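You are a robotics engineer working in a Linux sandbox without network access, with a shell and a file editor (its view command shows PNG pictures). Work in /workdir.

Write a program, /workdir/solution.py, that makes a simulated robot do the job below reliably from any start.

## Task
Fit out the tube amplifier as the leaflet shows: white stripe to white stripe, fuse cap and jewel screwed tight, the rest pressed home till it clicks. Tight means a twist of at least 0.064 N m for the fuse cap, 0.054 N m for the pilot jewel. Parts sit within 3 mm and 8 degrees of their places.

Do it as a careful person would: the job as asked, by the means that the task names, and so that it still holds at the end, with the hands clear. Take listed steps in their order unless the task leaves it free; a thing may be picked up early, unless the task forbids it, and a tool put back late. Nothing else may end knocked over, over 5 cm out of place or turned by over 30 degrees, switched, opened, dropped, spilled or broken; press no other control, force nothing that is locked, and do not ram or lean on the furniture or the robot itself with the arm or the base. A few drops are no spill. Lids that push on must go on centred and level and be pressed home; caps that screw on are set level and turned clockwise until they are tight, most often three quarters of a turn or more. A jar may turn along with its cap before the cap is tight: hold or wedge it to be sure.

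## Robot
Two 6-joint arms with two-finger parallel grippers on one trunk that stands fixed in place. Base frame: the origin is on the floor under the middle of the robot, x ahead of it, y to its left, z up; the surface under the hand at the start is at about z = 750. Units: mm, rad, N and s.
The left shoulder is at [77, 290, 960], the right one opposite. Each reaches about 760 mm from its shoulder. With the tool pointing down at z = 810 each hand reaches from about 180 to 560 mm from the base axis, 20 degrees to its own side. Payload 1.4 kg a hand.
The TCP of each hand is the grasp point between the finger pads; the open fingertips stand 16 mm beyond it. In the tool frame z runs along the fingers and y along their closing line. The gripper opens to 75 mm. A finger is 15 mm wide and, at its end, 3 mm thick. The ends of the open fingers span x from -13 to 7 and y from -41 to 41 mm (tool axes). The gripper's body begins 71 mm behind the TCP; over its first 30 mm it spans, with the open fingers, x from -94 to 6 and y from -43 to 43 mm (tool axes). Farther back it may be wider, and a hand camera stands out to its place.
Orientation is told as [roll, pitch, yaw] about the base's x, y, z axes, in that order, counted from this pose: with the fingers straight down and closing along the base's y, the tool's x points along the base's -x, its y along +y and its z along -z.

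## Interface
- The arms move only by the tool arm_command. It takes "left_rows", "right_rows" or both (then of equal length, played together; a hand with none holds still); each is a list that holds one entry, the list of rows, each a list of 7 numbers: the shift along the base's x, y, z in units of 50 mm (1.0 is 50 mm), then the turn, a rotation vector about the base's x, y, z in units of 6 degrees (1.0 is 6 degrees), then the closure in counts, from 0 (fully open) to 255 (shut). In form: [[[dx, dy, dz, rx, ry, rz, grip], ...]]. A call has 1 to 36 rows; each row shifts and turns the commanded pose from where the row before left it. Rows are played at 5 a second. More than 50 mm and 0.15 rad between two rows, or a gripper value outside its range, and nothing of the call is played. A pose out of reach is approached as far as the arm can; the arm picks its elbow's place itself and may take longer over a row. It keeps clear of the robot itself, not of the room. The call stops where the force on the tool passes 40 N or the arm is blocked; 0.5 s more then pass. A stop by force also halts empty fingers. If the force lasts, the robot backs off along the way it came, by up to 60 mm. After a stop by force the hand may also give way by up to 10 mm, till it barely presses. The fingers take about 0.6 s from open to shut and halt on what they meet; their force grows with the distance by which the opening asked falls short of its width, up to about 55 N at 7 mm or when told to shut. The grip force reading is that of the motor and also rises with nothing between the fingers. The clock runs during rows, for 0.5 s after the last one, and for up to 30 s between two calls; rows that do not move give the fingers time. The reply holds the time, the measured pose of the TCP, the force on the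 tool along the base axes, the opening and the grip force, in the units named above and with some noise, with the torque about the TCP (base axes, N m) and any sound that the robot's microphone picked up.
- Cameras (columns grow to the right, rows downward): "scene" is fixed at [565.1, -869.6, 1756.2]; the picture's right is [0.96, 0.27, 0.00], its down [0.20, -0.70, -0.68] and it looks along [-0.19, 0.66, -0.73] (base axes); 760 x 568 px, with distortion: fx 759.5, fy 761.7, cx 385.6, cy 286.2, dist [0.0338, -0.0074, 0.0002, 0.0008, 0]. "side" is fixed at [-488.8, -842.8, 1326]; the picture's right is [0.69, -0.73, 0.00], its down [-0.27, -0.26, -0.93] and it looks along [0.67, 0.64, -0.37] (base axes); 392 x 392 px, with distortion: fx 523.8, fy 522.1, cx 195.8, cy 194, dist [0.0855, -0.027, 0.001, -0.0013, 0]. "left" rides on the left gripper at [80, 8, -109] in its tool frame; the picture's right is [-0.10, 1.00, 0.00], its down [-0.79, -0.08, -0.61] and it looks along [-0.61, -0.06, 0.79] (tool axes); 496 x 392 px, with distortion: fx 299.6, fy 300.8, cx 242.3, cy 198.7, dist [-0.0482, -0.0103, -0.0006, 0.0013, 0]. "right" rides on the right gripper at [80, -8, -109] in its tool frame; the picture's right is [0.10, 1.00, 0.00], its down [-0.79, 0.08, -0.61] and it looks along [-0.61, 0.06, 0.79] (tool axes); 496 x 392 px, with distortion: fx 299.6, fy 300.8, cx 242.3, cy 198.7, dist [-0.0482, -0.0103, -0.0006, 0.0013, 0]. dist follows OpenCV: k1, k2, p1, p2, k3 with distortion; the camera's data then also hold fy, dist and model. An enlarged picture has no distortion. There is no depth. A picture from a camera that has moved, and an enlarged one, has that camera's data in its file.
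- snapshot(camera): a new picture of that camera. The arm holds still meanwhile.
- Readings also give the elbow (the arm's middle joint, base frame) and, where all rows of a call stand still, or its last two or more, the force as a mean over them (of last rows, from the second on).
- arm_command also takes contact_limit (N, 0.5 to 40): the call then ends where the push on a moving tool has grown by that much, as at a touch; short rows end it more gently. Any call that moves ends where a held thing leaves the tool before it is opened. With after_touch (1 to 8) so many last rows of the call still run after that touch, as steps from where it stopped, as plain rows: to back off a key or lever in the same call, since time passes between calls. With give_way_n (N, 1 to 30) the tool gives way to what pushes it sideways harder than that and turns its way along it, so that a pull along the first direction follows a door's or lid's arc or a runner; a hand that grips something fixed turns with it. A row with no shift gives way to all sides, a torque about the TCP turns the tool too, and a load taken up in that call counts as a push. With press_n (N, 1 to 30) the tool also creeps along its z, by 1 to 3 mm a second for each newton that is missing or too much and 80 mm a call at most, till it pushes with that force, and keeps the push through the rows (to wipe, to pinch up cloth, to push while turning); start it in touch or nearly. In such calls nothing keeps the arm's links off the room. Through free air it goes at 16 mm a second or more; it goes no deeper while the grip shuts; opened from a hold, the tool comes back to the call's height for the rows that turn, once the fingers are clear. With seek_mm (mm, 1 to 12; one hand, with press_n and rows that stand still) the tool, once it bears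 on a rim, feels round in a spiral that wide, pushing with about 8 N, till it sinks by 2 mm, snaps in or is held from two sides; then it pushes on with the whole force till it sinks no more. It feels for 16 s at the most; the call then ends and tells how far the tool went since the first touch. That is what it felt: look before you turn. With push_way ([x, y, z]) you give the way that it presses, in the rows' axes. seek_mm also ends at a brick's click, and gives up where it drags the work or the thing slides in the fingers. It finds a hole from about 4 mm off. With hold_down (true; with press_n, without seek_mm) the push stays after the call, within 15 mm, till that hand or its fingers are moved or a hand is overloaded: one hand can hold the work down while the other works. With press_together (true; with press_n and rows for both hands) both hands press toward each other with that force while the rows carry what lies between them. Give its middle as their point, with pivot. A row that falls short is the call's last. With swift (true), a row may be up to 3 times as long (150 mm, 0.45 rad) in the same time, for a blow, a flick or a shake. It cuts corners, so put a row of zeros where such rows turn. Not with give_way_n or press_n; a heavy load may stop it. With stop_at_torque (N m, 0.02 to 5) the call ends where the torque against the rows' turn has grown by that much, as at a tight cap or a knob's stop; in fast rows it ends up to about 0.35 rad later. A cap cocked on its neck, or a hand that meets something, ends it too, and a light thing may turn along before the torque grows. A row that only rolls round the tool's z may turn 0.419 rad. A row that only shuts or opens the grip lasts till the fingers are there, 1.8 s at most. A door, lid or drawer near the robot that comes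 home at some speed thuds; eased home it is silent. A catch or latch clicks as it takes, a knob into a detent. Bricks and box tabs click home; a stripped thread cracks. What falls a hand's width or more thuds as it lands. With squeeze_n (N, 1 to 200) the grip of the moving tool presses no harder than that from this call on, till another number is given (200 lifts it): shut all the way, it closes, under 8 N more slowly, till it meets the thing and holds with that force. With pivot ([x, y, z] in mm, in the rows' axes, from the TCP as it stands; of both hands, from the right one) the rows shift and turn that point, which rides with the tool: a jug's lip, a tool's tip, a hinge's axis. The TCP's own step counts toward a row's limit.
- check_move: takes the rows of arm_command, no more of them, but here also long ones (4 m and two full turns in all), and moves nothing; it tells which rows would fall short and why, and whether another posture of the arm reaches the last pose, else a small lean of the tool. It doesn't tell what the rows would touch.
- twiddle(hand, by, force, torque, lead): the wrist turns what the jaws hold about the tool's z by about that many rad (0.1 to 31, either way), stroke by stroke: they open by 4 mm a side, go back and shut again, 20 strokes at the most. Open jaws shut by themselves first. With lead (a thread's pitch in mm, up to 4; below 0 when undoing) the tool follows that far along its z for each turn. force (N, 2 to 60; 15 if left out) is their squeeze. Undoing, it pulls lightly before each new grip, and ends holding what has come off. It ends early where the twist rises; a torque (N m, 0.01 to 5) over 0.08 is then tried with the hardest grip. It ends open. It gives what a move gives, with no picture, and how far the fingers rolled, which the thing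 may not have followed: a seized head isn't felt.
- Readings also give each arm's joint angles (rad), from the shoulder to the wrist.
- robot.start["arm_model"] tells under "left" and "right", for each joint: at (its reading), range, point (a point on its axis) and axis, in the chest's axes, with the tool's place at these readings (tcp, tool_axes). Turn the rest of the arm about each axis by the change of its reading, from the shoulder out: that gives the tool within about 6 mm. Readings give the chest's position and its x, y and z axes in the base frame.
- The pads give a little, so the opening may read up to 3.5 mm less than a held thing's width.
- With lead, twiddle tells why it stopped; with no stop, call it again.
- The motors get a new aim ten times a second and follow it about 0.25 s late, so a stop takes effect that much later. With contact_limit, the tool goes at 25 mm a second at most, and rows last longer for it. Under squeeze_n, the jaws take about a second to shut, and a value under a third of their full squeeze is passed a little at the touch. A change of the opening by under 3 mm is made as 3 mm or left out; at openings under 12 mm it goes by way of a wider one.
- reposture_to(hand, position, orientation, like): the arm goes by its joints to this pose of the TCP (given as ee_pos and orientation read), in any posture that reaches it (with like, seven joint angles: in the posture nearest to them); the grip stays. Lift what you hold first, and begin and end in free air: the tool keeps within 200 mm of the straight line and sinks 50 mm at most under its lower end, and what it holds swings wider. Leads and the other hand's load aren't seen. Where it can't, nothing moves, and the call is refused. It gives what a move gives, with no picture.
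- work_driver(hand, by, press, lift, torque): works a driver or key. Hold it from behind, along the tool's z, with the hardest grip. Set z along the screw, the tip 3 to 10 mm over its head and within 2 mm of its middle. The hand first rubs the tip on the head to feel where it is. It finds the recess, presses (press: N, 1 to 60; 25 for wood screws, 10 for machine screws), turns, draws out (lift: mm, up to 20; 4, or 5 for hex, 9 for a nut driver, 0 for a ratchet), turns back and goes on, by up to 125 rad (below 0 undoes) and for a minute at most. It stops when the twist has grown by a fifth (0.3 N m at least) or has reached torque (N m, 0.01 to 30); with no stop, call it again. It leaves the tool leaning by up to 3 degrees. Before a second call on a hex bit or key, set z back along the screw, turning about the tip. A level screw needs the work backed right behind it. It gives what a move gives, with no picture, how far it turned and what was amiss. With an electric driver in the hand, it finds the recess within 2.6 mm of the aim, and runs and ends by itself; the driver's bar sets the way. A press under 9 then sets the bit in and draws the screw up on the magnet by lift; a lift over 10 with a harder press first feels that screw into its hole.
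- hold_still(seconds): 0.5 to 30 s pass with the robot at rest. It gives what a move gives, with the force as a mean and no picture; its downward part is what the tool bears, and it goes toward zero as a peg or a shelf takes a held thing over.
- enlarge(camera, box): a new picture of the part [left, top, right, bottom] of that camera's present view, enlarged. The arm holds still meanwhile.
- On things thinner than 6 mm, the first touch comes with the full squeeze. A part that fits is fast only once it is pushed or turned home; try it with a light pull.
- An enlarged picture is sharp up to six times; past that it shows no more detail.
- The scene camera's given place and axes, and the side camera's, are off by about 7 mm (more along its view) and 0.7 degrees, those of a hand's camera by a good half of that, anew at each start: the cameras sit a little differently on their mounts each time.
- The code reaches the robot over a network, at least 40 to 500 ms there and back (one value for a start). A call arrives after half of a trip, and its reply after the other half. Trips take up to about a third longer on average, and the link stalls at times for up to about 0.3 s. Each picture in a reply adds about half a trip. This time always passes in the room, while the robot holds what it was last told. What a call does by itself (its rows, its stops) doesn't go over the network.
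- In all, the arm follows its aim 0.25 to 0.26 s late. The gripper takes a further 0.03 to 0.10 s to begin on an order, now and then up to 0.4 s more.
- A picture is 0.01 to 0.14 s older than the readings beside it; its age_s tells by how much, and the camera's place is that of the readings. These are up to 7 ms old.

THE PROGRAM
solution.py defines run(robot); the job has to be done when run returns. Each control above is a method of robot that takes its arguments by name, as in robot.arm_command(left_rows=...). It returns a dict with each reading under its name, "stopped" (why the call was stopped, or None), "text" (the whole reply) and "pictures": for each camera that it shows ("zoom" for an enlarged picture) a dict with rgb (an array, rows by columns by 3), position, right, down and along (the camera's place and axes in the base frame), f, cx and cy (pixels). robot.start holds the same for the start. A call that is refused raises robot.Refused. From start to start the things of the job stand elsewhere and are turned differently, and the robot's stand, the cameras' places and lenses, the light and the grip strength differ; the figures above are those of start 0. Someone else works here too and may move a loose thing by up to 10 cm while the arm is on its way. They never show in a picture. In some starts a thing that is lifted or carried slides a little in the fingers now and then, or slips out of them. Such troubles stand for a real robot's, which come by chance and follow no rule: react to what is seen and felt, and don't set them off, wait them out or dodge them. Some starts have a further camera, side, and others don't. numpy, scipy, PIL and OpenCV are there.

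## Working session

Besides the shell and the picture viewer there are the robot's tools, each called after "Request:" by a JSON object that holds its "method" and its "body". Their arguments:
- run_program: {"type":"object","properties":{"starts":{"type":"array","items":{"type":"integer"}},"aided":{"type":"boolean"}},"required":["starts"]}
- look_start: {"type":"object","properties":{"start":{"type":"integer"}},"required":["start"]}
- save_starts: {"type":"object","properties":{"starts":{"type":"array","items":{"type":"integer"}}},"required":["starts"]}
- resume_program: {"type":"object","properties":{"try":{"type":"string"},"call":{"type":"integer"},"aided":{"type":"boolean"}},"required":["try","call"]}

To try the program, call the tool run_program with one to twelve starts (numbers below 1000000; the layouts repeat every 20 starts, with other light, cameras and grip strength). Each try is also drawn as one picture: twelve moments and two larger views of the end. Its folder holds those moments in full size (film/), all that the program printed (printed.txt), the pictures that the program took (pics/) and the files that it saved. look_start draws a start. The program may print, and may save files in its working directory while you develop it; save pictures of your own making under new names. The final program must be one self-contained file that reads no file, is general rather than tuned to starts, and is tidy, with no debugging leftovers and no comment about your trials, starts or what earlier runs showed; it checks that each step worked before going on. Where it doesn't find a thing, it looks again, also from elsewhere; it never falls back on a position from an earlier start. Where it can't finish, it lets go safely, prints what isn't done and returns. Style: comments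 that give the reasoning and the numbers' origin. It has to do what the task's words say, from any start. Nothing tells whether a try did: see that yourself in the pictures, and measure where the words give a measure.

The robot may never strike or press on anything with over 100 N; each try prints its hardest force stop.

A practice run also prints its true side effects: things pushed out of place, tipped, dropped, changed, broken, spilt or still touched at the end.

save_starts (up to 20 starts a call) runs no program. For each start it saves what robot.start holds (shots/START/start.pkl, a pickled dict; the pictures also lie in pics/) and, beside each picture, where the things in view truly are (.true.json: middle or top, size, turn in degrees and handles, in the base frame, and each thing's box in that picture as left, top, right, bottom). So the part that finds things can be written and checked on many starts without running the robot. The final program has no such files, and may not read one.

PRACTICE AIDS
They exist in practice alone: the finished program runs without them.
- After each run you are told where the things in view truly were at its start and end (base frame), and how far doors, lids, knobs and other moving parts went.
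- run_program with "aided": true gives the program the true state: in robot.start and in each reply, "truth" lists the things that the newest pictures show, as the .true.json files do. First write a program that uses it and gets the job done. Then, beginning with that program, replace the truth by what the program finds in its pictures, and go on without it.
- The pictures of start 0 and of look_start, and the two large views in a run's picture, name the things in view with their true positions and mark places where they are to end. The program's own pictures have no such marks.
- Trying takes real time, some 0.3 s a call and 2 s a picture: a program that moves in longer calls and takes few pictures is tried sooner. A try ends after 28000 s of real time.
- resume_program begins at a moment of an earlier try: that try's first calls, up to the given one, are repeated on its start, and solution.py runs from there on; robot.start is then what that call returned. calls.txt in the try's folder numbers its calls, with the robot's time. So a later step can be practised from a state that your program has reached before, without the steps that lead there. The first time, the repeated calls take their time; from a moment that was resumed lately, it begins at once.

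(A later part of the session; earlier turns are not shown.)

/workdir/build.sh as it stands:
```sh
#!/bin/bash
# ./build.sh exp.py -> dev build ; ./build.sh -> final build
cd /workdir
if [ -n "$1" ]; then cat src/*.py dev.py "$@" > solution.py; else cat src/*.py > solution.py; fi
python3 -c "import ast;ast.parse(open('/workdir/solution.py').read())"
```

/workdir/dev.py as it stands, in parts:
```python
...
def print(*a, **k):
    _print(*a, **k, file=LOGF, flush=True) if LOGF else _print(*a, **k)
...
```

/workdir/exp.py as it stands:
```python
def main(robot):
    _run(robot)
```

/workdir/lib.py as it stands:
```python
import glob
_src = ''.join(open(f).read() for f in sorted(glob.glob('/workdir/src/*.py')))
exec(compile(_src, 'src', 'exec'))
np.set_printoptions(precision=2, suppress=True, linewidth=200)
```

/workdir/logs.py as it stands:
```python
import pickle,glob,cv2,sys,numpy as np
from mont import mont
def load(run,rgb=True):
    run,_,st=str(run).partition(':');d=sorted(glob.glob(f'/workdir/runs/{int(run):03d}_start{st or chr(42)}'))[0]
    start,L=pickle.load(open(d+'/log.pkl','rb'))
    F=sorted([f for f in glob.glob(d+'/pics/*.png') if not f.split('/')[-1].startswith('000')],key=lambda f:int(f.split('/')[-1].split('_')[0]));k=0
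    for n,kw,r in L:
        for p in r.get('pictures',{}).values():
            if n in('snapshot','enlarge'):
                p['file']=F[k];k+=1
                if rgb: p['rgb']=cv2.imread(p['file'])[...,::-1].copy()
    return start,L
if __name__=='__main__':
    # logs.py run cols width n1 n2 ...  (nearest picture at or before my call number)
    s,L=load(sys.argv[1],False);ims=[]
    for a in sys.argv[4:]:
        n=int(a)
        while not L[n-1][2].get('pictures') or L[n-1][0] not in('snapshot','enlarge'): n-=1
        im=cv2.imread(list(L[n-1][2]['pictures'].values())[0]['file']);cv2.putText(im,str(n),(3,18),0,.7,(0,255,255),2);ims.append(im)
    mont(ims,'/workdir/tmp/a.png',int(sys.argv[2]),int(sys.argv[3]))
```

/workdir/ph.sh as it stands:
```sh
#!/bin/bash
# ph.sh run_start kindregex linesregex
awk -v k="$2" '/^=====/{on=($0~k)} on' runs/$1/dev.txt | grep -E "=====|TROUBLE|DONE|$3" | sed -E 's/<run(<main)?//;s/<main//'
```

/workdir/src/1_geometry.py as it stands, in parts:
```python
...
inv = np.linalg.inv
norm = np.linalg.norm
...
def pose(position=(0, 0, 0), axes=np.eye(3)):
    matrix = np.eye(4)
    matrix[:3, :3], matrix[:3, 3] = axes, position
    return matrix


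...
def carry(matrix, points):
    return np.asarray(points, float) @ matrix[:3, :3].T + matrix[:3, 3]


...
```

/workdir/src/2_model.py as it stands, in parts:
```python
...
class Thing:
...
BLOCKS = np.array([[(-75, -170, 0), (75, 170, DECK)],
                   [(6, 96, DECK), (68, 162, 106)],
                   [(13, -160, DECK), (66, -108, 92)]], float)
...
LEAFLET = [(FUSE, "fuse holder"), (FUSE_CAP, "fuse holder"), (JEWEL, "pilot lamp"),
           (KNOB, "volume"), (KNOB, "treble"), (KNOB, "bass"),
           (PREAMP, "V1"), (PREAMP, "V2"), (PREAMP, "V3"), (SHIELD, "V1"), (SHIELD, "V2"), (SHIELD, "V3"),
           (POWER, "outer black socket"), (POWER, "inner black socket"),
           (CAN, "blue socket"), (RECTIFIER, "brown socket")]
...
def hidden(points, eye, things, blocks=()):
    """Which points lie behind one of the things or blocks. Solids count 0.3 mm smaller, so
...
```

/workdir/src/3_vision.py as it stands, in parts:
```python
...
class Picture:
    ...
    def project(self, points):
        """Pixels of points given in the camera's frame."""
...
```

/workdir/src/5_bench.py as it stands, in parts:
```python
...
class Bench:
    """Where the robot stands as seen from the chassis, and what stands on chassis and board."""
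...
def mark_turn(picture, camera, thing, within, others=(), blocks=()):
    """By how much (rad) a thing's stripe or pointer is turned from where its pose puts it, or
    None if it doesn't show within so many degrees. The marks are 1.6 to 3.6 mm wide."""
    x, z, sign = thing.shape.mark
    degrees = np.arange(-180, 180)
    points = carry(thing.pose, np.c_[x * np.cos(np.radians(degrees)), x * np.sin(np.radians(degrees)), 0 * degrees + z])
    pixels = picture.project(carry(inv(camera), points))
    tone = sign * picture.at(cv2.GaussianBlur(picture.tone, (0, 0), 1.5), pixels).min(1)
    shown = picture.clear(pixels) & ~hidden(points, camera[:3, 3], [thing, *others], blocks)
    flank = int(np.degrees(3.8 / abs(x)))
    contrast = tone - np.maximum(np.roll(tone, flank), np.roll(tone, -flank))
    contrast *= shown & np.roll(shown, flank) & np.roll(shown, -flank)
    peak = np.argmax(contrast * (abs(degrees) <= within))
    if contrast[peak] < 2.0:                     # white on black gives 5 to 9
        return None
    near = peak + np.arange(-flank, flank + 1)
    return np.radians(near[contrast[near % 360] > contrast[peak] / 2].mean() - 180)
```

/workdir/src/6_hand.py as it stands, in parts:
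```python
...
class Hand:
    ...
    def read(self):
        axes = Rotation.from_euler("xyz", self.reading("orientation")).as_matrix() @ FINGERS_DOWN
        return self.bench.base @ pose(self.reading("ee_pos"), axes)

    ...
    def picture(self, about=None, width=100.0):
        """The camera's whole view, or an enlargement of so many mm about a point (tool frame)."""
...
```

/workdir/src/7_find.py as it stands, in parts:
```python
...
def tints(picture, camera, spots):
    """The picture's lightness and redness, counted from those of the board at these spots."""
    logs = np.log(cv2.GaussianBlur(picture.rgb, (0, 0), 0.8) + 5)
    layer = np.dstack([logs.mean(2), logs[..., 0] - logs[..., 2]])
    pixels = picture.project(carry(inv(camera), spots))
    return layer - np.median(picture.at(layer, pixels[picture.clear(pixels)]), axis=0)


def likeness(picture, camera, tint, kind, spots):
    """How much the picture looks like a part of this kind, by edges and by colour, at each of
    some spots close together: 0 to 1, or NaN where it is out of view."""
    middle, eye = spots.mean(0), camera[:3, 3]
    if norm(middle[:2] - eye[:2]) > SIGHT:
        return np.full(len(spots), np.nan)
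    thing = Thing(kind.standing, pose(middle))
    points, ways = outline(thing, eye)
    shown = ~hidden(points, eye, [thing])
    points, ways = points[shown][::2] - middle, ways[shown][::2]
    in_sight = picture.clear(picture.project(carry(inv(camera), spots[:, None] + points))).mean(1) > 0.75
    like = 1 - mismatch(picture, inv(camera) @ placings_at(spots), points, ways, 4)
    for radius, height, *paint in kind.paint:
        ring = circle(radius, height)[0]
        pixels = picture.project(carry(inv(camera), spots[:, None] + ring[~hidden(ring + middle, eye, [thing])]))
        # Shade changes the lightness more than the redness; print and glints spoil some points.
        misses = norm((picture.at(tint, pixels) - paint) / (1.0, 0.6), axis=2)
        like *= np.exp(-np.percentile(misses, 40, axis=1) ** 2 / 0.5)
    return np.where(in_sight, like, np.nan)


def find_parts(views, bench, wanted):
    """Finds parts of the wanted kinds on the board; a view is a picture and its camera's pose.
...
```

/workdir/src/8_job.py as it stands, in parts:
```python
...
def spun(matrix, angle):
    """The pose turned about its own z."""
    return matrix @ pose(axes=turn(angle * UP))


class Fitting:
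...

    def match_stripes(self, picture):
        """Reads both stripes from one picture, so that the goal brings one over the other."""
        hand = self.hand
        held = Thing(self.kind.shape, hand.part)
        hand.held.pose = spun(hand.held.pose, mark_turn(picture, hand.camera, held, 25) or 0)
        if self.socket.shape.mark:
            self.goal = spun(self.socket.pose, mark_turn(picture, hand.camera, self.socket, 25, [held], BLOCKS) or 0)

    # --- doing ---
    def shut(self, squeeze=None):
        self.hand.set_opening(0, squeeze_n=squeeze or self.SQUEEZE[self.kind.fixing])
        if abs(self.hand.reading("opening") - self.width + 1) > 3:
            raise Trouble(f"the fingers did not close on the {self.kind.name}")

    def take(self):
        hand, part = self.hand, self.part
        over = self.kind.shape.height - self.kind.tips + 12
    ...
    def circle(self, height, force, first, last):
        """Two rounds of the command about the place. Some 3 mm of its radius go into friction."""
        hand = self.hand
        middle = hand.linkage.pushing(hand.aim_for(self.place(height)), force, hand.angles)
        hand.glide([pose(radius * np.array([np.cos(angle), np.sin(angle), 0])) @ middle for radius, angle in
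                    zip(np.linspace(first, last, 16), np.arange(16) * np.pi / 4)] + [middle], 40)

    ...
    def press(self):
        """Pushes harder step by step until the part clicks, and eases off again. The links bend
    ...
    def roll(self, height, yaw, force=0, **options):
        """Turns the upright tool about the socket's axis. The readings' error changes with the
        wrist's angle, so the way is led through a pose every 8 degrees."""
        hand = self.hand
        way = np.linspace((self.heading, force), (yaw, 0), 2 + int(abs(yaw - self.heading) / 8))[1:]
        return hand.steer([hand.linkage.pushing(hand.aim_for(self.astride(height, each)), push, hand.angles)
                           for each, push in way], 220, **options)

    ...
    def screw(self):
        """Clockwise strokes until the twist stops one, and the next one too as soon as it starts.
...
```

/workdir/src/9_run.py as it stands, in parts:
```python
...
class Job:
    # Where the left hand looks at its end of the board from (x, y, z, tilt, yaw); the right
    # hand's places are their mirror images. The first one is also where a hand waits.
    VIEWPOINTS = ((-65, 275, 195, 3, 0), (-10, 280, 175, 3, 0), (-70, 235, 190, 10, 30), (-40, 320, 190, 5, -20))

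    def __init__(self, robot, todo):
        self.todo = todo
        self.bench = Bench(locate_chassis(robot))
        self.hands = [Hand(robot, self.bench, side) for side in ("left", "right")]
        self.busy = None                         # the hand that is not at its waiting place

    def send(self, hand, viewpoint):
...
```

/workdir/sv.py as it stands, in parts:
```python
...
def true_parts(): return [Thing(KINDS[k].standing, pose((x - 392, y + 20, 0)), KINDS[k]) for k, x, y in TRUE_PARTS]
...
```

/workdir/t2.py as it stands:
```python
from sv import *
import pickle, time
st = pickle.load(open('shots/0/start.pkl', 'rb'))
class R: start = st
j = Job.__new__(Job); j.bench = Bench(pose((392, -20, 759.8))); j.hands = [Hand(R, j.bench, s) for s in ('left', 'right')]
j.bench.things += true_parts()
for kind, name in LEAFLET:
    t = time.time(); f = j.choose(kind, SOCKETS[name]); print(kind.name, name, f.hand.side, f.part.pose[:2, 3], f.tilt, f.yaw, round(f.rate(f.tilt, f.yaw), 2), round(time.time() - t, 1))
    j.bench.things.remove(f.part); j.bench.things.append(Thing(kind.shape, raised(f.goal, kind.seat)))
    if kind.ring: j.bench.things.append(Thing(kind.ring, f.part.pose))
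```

View /workdir/tmp/a.png

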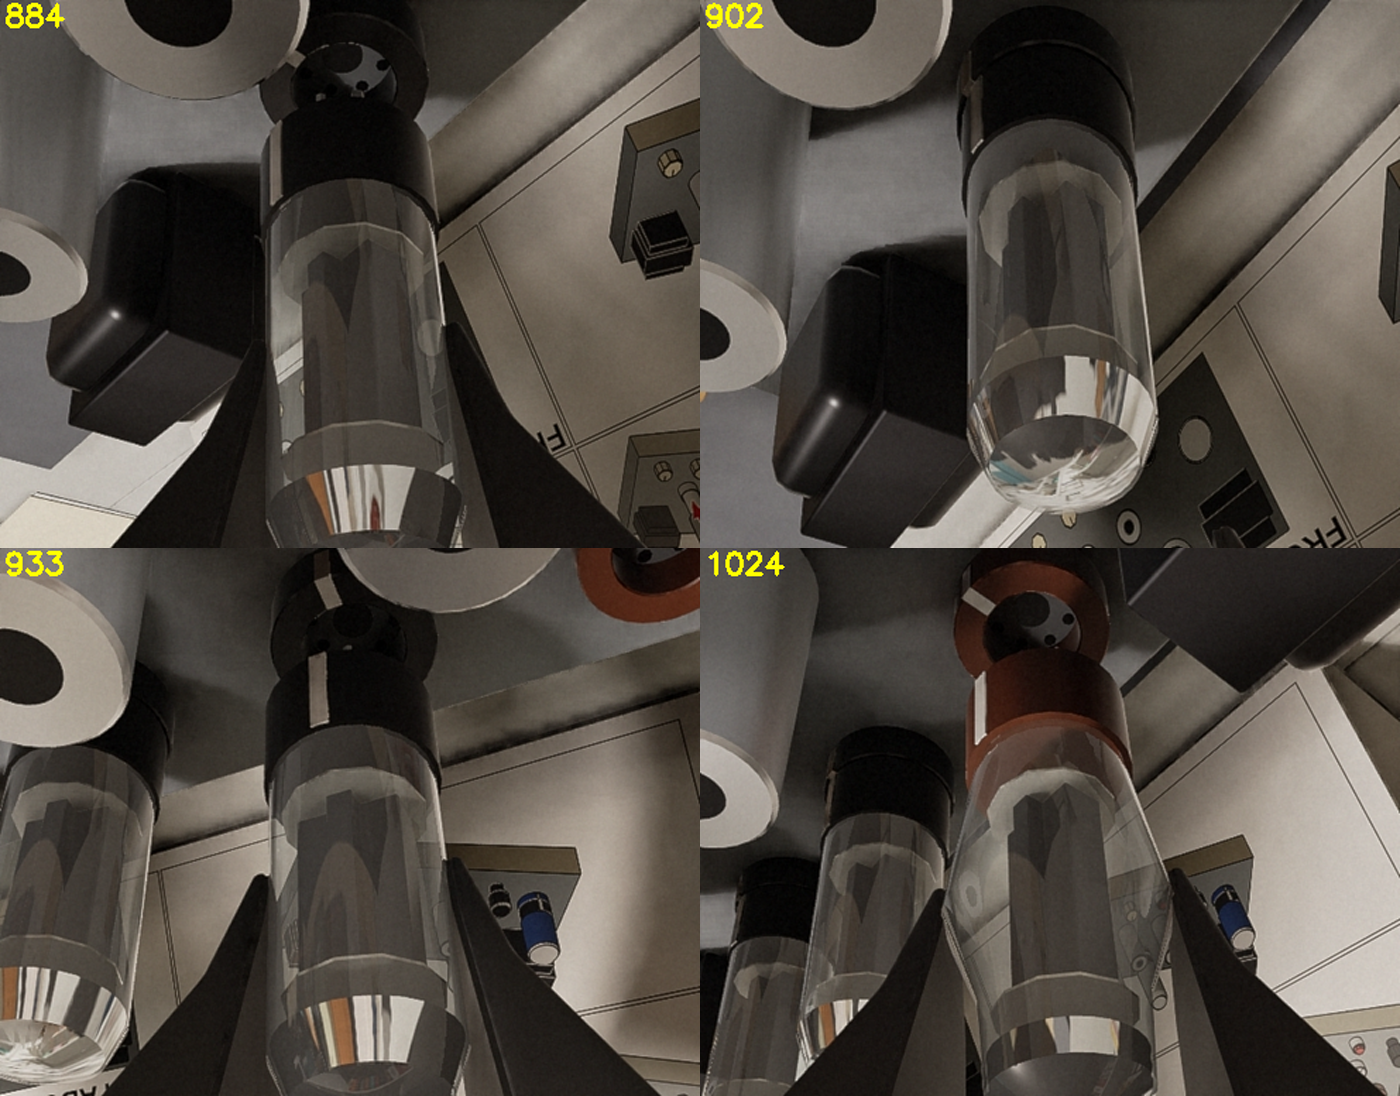

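```bash
cd /workdir && python3 - <<'EOF'
s=open('/workdir/src/5_bench.py').read()
a=s.index('    flank = int(np.degrees(3.8')
s=s[:a]+'''    flank = int(np.degrees(3.8 / abs(x)))
    contrast = tone - np.maximum(np.roll(tone, flank), np.roll(tone, -flank))
    contrast *= shown & np.roll(shown, flank) & np.roll(shown, -flank)
    peak = np.argmax(contrast * (abs(degrees) <= within))
    near = peak + np.arange(-flank, flank + 1)
    # White on black gives a contrast of 5 to 9. A mark that is partly hidden reads askew.
    if contrast[peak] < 2.0 or not shown[(peak + np.array([-1.5, 1.5]) * flank).astype(int) % 360].all():
        return None
    return np.radians(near[contrast[near % 360] > contrast[peak] / 2].mean() - 180)
'''
open('/workdir/src/5_bench.py','w').write(s)
s=open('/workdir/src/8_job.py').read()
a=s.index('    def match_stripes'); b=s.index('    # --- doing ---')
s=s[:a]+'''    def match_stripes(self, picture):
        """Reads both stripes from one picture, so that the goal brings one over the other.
        Up to 3 degrees from what was known before are the reading's own noise."""
        hand = self.hand
        held = Thing(self.kind.shape, hand.part)

        def correction(thing):
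            others = [other for other in [held, *self.bench.things] if other is not thing]
            turned = thing.shape.mark and mark_turn(picture, hand.camera, thing, 25, others, BLOCKS)
            return turned if turned and abs(turned) > np.radians(3) else 0

        hand.held.pose = spun(hand.held.pose, correction(held))
        self.goal = spun(self.socket.pose, correction(self.socket))

'''+s[b:]
open('/workdir/src/8_job.py','w').write(s)
s=open('/workdir/src/7_find.py').read()
s=s.replace('''        ring = circle(radius, height)[0]
        pixels = picture.project(carry(inv(camera), spots[:, None] + ring[~hidden(ring + middle, eye, [thing])]))
''','''        ring = circle(radius, height)[0]
        ring = ring[~hidden(ring + middle, eye, [thing])]
        if len(ring) < 4:                        # from right above, a band doesn't show
            return np.full(len(spots), np.nan)
        pixels = picture.project(carry(inv(camera), spots[:, None] + ring))
''')
open('/workdir/src/7_find.py','w').write(s)
EOF
cat > t.py <<'EOF'
from sv import *
import lib, time, sys, pickle, glob
def loadviews(f):
    V = []
    for d, c in pickle.load(open(f, 'rb')):
        p = Picture.__new__(Picture); p.__dict__.update(d); p._distances = None; V.append((p, c))
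    return V
if __name__ == '__main__':
  for f in sys.argv[1:]:
    V = loadviews(f)
    t = time.time(); parts = find_parts(V, Bench(np.eye(4)), [k for k, _ in LEAFLET])
    T = true_parts(); errs = [min([norm(q.pose[:2, 3] - p.pose[:2, 3]) for p in parts if q.kind is p.kind] + [99]) for q in T]
    print(f, len(parts), f'{time.time() - t:.1f}s', 'err', np.array(errs).round(1))
    g = np.mgrid[-100:100:5, -370:370:5, 0:1].reshape(3, -1).T; g = g[abs(g[:, 1]) > 175]
    tt = [tints(p, c, g) for p, c in V]
    sp = np.mgrid[-1:1.1:1, -1:1.1:1, 0:1].reshape(3, -1).T
    print('   ', [(q.kind.name[:5], [round(float(x), 2) for x in [np.max(likeness(p, c, ti, q.kind, q.pose[:3, 3] + sp)) for (p, c), ti in zip(V, tt)] if np.isfinite(x)]) for q in T])
EOF
python3 t.py runs/014_start3*/views3*.pkl; python3 logs.py 14:37 2 600 26 29 34 37
```

```text
runs/014_start34/views37.pkl 15 10.8s err [ 0.2  0.1  0.7  0.3  0.5  0.5  0.4  0.5  0.3  0.4  0.4 62.3  0.4  0.7  0.3  0.5]
    [('fuse', [0.74, 0.66]), ('fuse ', [0.71]), ('jewel', [0.8]), ('knob', [0.91]), ('knob', [0.9]), ('knob', [0.84]), ('pream', [0.86, 0.8]), ('pream', [0.82, 0.81]), ('pream', [0.82, 0.82]), ('shiel', [0.65, 0.71]), ('shiel', [0.85, 0.72]), ('shiel', []), ('power', [0.66, 0.62]), ('power', [0.52]), ('filte', [0.55, 0.54]), ('recti', [0.58, 0.5])]
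runs/014_start35/views37.pkl 16 10.5s err [0.8 0.7 1.4 0.1 0.3 0.4 0.4 0.3 0.3 0.3 0.5 0.3 0.9 1.1 0.5 1.1]
    [('fuse', [0.72, 0.66]), ('fuse ', [0.67]), ('jewel', [0.68]), ('knob', [0.85]), ('knob', [0.81]), ('knob', [0.81]), ('pream', [0.84, 0.84]), ('pream', [0.85, 0.81]), ('pream', [0.79, 0.78]), ('shiel', [0.51]), ('shiel', [0.82, 0.76]), ('shiel', []), ('power', [0.56, 0.59]), ('power', [0.52]), ('filte', [0.39, 0.41]), ('recti', [0.54, 0.42])]
runs/014_start36/views37.pkl 16 10.0s err [0.1 0.3 0.6 0.3 0.4 0.4 0.4 0.4 0.4 0.5 0.4 0.3 0.4 0.4 0.2 0.4]
    [('fuse', [0.82, 0.73]), ('fuse ', [0.68]), ('jewel', [0.8]), ('knob', [0.92]), ('knob', [0.91]), ('knob', [0.85]), ('pream', [0.79, 0.81]), ('pream', [0.8, 0.78]), ('pream', [0.76, 0.76]), ('shiel', [0.7]), ('shiel', [0.78, 0.75]), ('shiel', [0.71]), ('power', [0.68, 0.65]), ('power', [0.52]), ('filte', [0.62, 0.51]), ('recti', [0.64, 0.64])]
runs/014_start37/views37.pkl 15 9.9s err [ 0.2  0.2  0.4  0.3  0.5  0.5  0.4  0.3  0.2  0.2  0.3 62.3  0.4  0.6  0.3  0.4]
    [('fuse', [0.81, 0.78]), ('fuse ', [0.76]), ('jewel', [0.78]), ('knob', [0.9]), ('knob', [0.88]), ('knob', [0.88]), ('pream', [0.88, 0.83]), ('pream', [0.84, 0.82]), ('pream', [0.8, 0.84]), ('shiel', [0.53, 0.62]), ('shiel', [0.68, 0.75]), ('shiel', []), ('power', [0.62, 0.7]), ('power', [0.61]), ('filte', [0.6, 0.54]), ('recti', [0.54, 0.43])]
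runs/014_start38/views37.pkl 15 10.1s err [ 0.8  0.8  1.3  0.3  0.3  0.2  0.4  0.5  0.3  0.5  0.4 62.4  1.2  1.1  1.   1.3]
    [('fuse', [0.71, 0.68]), ('fuse ', [0.64, 0.45]), ('jewel', [0.69, 0.71]), ('knob', [0.92]), ('knob', [0.88]), ('knob', [0.85]), ('pream', [0.84, 0.79]), ('pream', [0.79, 0.77]), ('pream', [0.78, 0.82]), ('shiel', [0.55, 0.63]), ('shiel', [0.55, 0.68]), ('shiel', []), ('power', [0.61, 0.68]), ('power', [0.53]), ('filte', [0.49, 0.45]), ('recti', [0.61, 0.47])]
runs/014_start39/views37.pkl 15 9.4s err [ 0.2  0.4  0.5  0.3  0.5  0.5  0.3  0.3  0.2  0.3  0.4 62.4  0.5  0.6  0.3  0.5]
    [('fuse', [0.82, 0.78]), ('fuse ', [0.7]), ('jewel', [0.82]), ('knob', [0.91]), ('knob', [0.85]), ('knob', [0.82]), ('pream', [0.86, 0.86]), ('pream', [0.86, 0.82]), ('pream', [0.85, 0.83]), ('shiel', [0.41, 0.79]), ('shiel', [0.69, 0.75]), ('shiel', []), ('power', [0.67, 0.7]), ('power', [0.52]), ('filte', [0.61, 0.57]), ('recti', [0.56, 0.62])]
```

View /workdir/tmp/a.png

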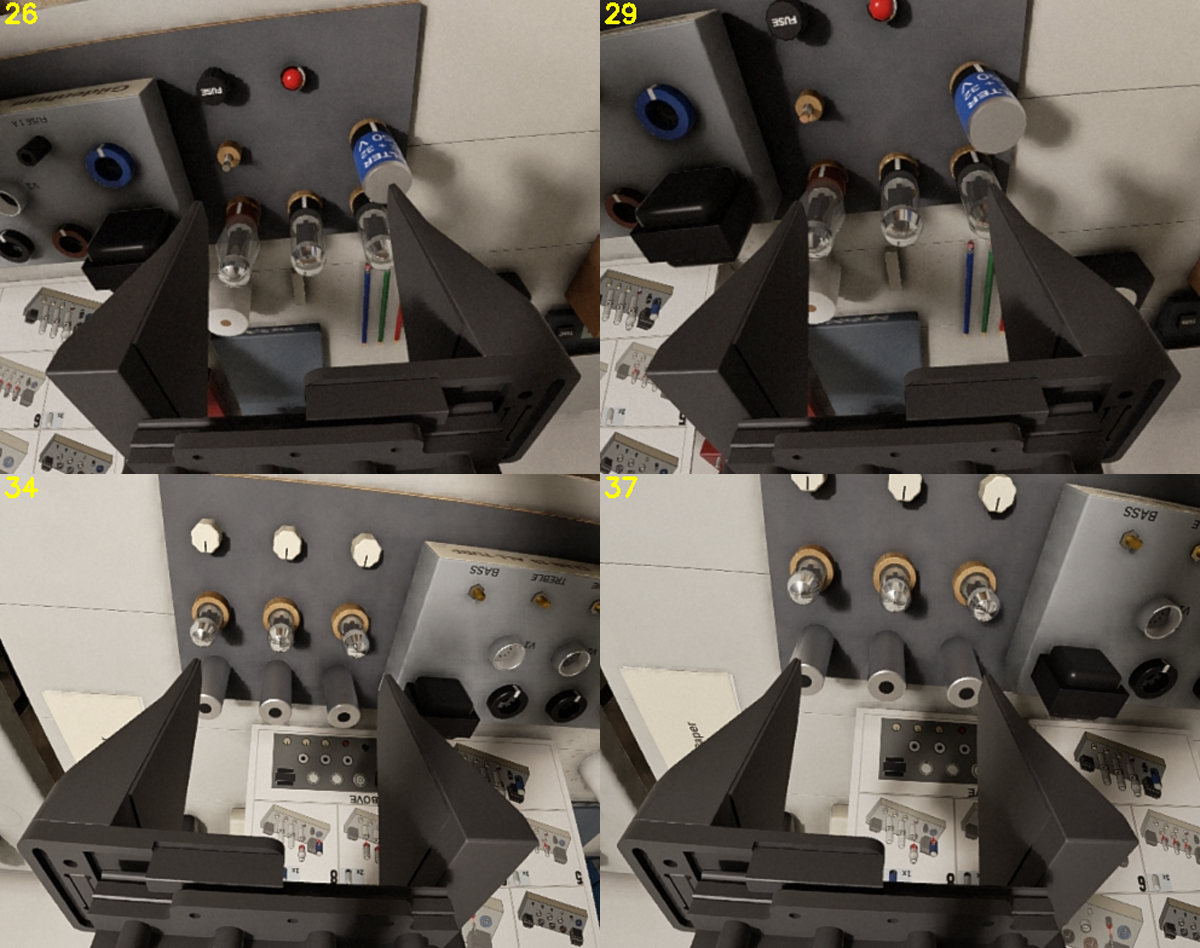

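```bash
cd /workdir && sed -i 's/(-10, 280, 175, 3, 0)/(10, 280, 180, 10, 0)/' src/9_run.py && cat > summ.py <<'EOF'
import sys, re, glob
def parts(d):
    txt = open(d + '/dev.txt').read(); return txt.split('=====')
AB = {'fuse': 'Fu', 'fuse cap': 'Cap', 'jewel': 'Jw', 'knob': 'K', 'preamp tube': 'V', 'shield': 'S', 'power tube': 'P', 'filter can': 'Can', 'rectifier': 'R'}
PUSHES = (4, 10, 15, 20, 24, 28, 32, 36, 40)
for d in sorted(sum([glob.glob(f'/workdir/runs/{int(a.split(":")[0]):03d}_start{(a.split(":") + ["*"])[1]}') for a in sys.argv[1:]], [])):
    head, *P = parts(d); out = []
    for p in P:
        name = re.match(r' (.*?) (left|right)', p).group(1)
        att = len(re.findall(r'^#\d+ enter<bring', p, re.M)); circ = len(re.findall(r'^#\d+ circle<enter', p, re.M))
        s = f'{AB[name]}:{(att + 1) // 2}/{circ}'
        pr = re.findall(r'^#\d+ push<press.*F \[\S+ \S+ (\S+)\].*op \S+ (.*)$', p, re.M)
        for f, h in pr:
            if 'snap' in h: s += f' {f}N'
        if len(re.findall(r'regrip<press', p)): s += ' RETRY'
        if name in ('fuse cap', 'jewel'):
            r = re.findall(r'^#\d+ roll<screw.*$', p, re.M); s += ' ' + ''.join('T' if 'torque' in x else '.' for x in r)
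        c = re.findall(r'check step \[(.*?)\].*share (\S+)', p)
        if c:
            v = [float(x) for x in c[-1][0].split()]
            if len(c) > 1 or float(c[-1][1]) < 0.55 or max(map(abs, v[:3])) > 1.2: s += f' chk{len(c)}({c[-1][1]} z{v[2]:.1f})'
        for t in re.findall(r'^TROUBLE (.*)', p, re.M): s += f' !!{t[:60]}'
        for t in re.findall(r'op \S+ (thud|crack|\w+) ', p):
            if t not in ('snap',): s += f' <{t}>'
        if 'DONE' not in p: s += ' NOTDONE'
        out.append(s)
    print(d.split('/')[-1], re.findall(r'SURVEY (\d+)', head), re.findall(r'^TROUBLE (.*)', head, re.M) or '', ' | '.join(out), re.findall(r'real time (\d+)', P[-1] if P else head), 'CRASH' if 'Traceback' in open(d + '/dev.txt').read() else '')
EOF
python3 summ.py 14:37; ./ph.sh 014_start37 "jewel" "screw" | sed -E 's/<fasten[a-z<_]*//' | cut -c1-140 | tail -22
```

```text
014_start37 ['15', '16']  Fu:1/1 | Cap:1/2 ......TT. | Jw:2/3 .....TT. | K:1/1 22N | K:1/0 23N | K:3/6 18N | V:1/1 18N | V:1/1 18N | V:1/1 26N | S:1/0 22N | S:2/5 19N | S:1/1 27N | P:1/2 6N | P:1/0 14N | Can:1/1 18N | R:1/1 17N ['1995'] 
#274 go<regrip<screw t445 tool [-57.0 26.8 66.1] [0.0 -0.3 60.3] lag [3 -1 3] F [-0 -1 -1] Tz 0.00 op 30.6  
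#275 go<regrip<screw t446 tool [-55.9 26.7 66.9] [-0.1 0.0 60.4] lag [3 -2 3] F [-1 -0 0] Tz 0.03 op 30.6  
#277 roll<screw t455 part [-0.6 -0.8 1.9] [-0.6 -1.2 -163.6] lag [1 1 -1] F [2 -1 -0] Tz -0.01 op 18.0  
#278 set_opening<regrip<screw t457 tool [-56.3 25.4 66.9] [-0.3 -0.7 -103.9] lag [0 1 -0] F [2 -2 1] Tz 0.01 op 31.0  
#279 roll<regrip<screw t462 tool [-58.6 26.9 64.4] [0.4 -0.3 60.1] lag [3 -1 2] F [2 -2 -0] Tz -0.03 op 31.0  
#280 go<regrip<screw t463 tool [-57.2 27.0 66.0] [0.1 -0.3 60.4] lag [4 -2 3] F [-1 0 -1] Tz -0.05 op 31.0  
#281 go<regrip<screw t464 tool [-55.7 26.5 66.1] [-0.3 0.1 60.3] lag [4 -2 4] F [-0 -0 -1] Tz 0.00 op 31.0  
#283 roll<screw t474 part [-0.3 -0.4 1.3] [-0.5 -1.6 -163.7] lag [0 1 -0] F [-0 0 1] Tz 0.15 op 17.6  
#284 set_opening<regrip<screw t475 tool [-56.7 25.9 66.0] [-0.2 -0.9 -103.8] lag [1 0 1] F [1 -1 0] Tz 0.04 op 31.0  
#285 roll<regrip<screw t480 tool [-56.8 27.5 65.3] [0.2 -0.3 60.5] lag [1 -1 1] F [2 -2 -1] Tz -0.02 op 31.0  
#286 go<regrip<screw t481 tool [-57.5 26.7 65.2] [0.1 -0.3 60.3] lag [2 -2 3] F [1 0 -0] Tz 0.01 op 31.0  
#287 go<regrip<screw t482 tool [-54.9 24.9 68.7] [-0.2 0.0 59.9] lag [1 -1 1] F [-2 0 -0] Tz 0.01 op 31.0  
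#288 go<regrip<screw t484 tool [-54.8 25.1 68.3] [-0.3 0.1 59.7] lag [-0 -0 -1] F [1 -0 0] Tz 0.02 op 31.0  
#289 go<regrip<screw t485 tool [-56.4 25.9 66.7] [-0.1 0.0 60.1] lag [0 -0 -0] F [1 -1 0] Tz 0.02 op 31.0  
#291 roll<screw t488 part [-0.1 -0.4 1.8] [0.1 -0.1 -8.2] lag [0 0 0] F [3 -2 1] Tz -0.14 op 17.6  stopped in row 3 (left hand): the torque 
#292 set_opening<regrip<screw t489 tool [-55.6 24.9 65.8] [-0.4 -0.1 52.1] lag [-1 1 0] F [1 -1 0] Tz -0.09 op 31.0  
#293 go<regrip<screw t490 tool [-58.1 27.8 63.6] [0.6 -0.3 60.0] lag [1 -1 3] F [2 -2 -0] Tz -0.04 op 31.0  
#294 go<regrip<screw t492 tool [-57.6 26.9 66.4] [0.2 -0.3 60.5] lag [3 -2 4] F [0 0 0] Tz 0.03 op 31.0  
#295 go<regrip<screw t493 tool [-56.0 26.7 67.0] [0.1 0.1 60.0] lag [3 -3 3] F [-4 4 0] Tz 0.03 op 31.0  
#297 roll<screw t496 part [-0.1 -0.6 1.5] [0.1 -0.3 -8.2] lag [0 0 0] F [2 -1 1] Tz -0.07 op 17.6  stopped in row 3 (left hand): the torque 
#298 roll<screw t497 part [0.2 -0.0 1.3] [0.0 -0.2 -20.9] lag [0 0 -1] F [-3 1 0] Tz 0.23 op 17.6  
DONE jewel
```

```bash
cd /workdir && ./build.sh exp.py && python3 t2.py | tail -3
```

```text
power tube inner black socket left [ 62. 277.] 20 -15 0.55 0.9
filter can blue socket left [ -4. 339.] 20 0 0.07 0.9
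rectifier brown socket left [ 62. 215.] 20 -45 1.32 0.9
```

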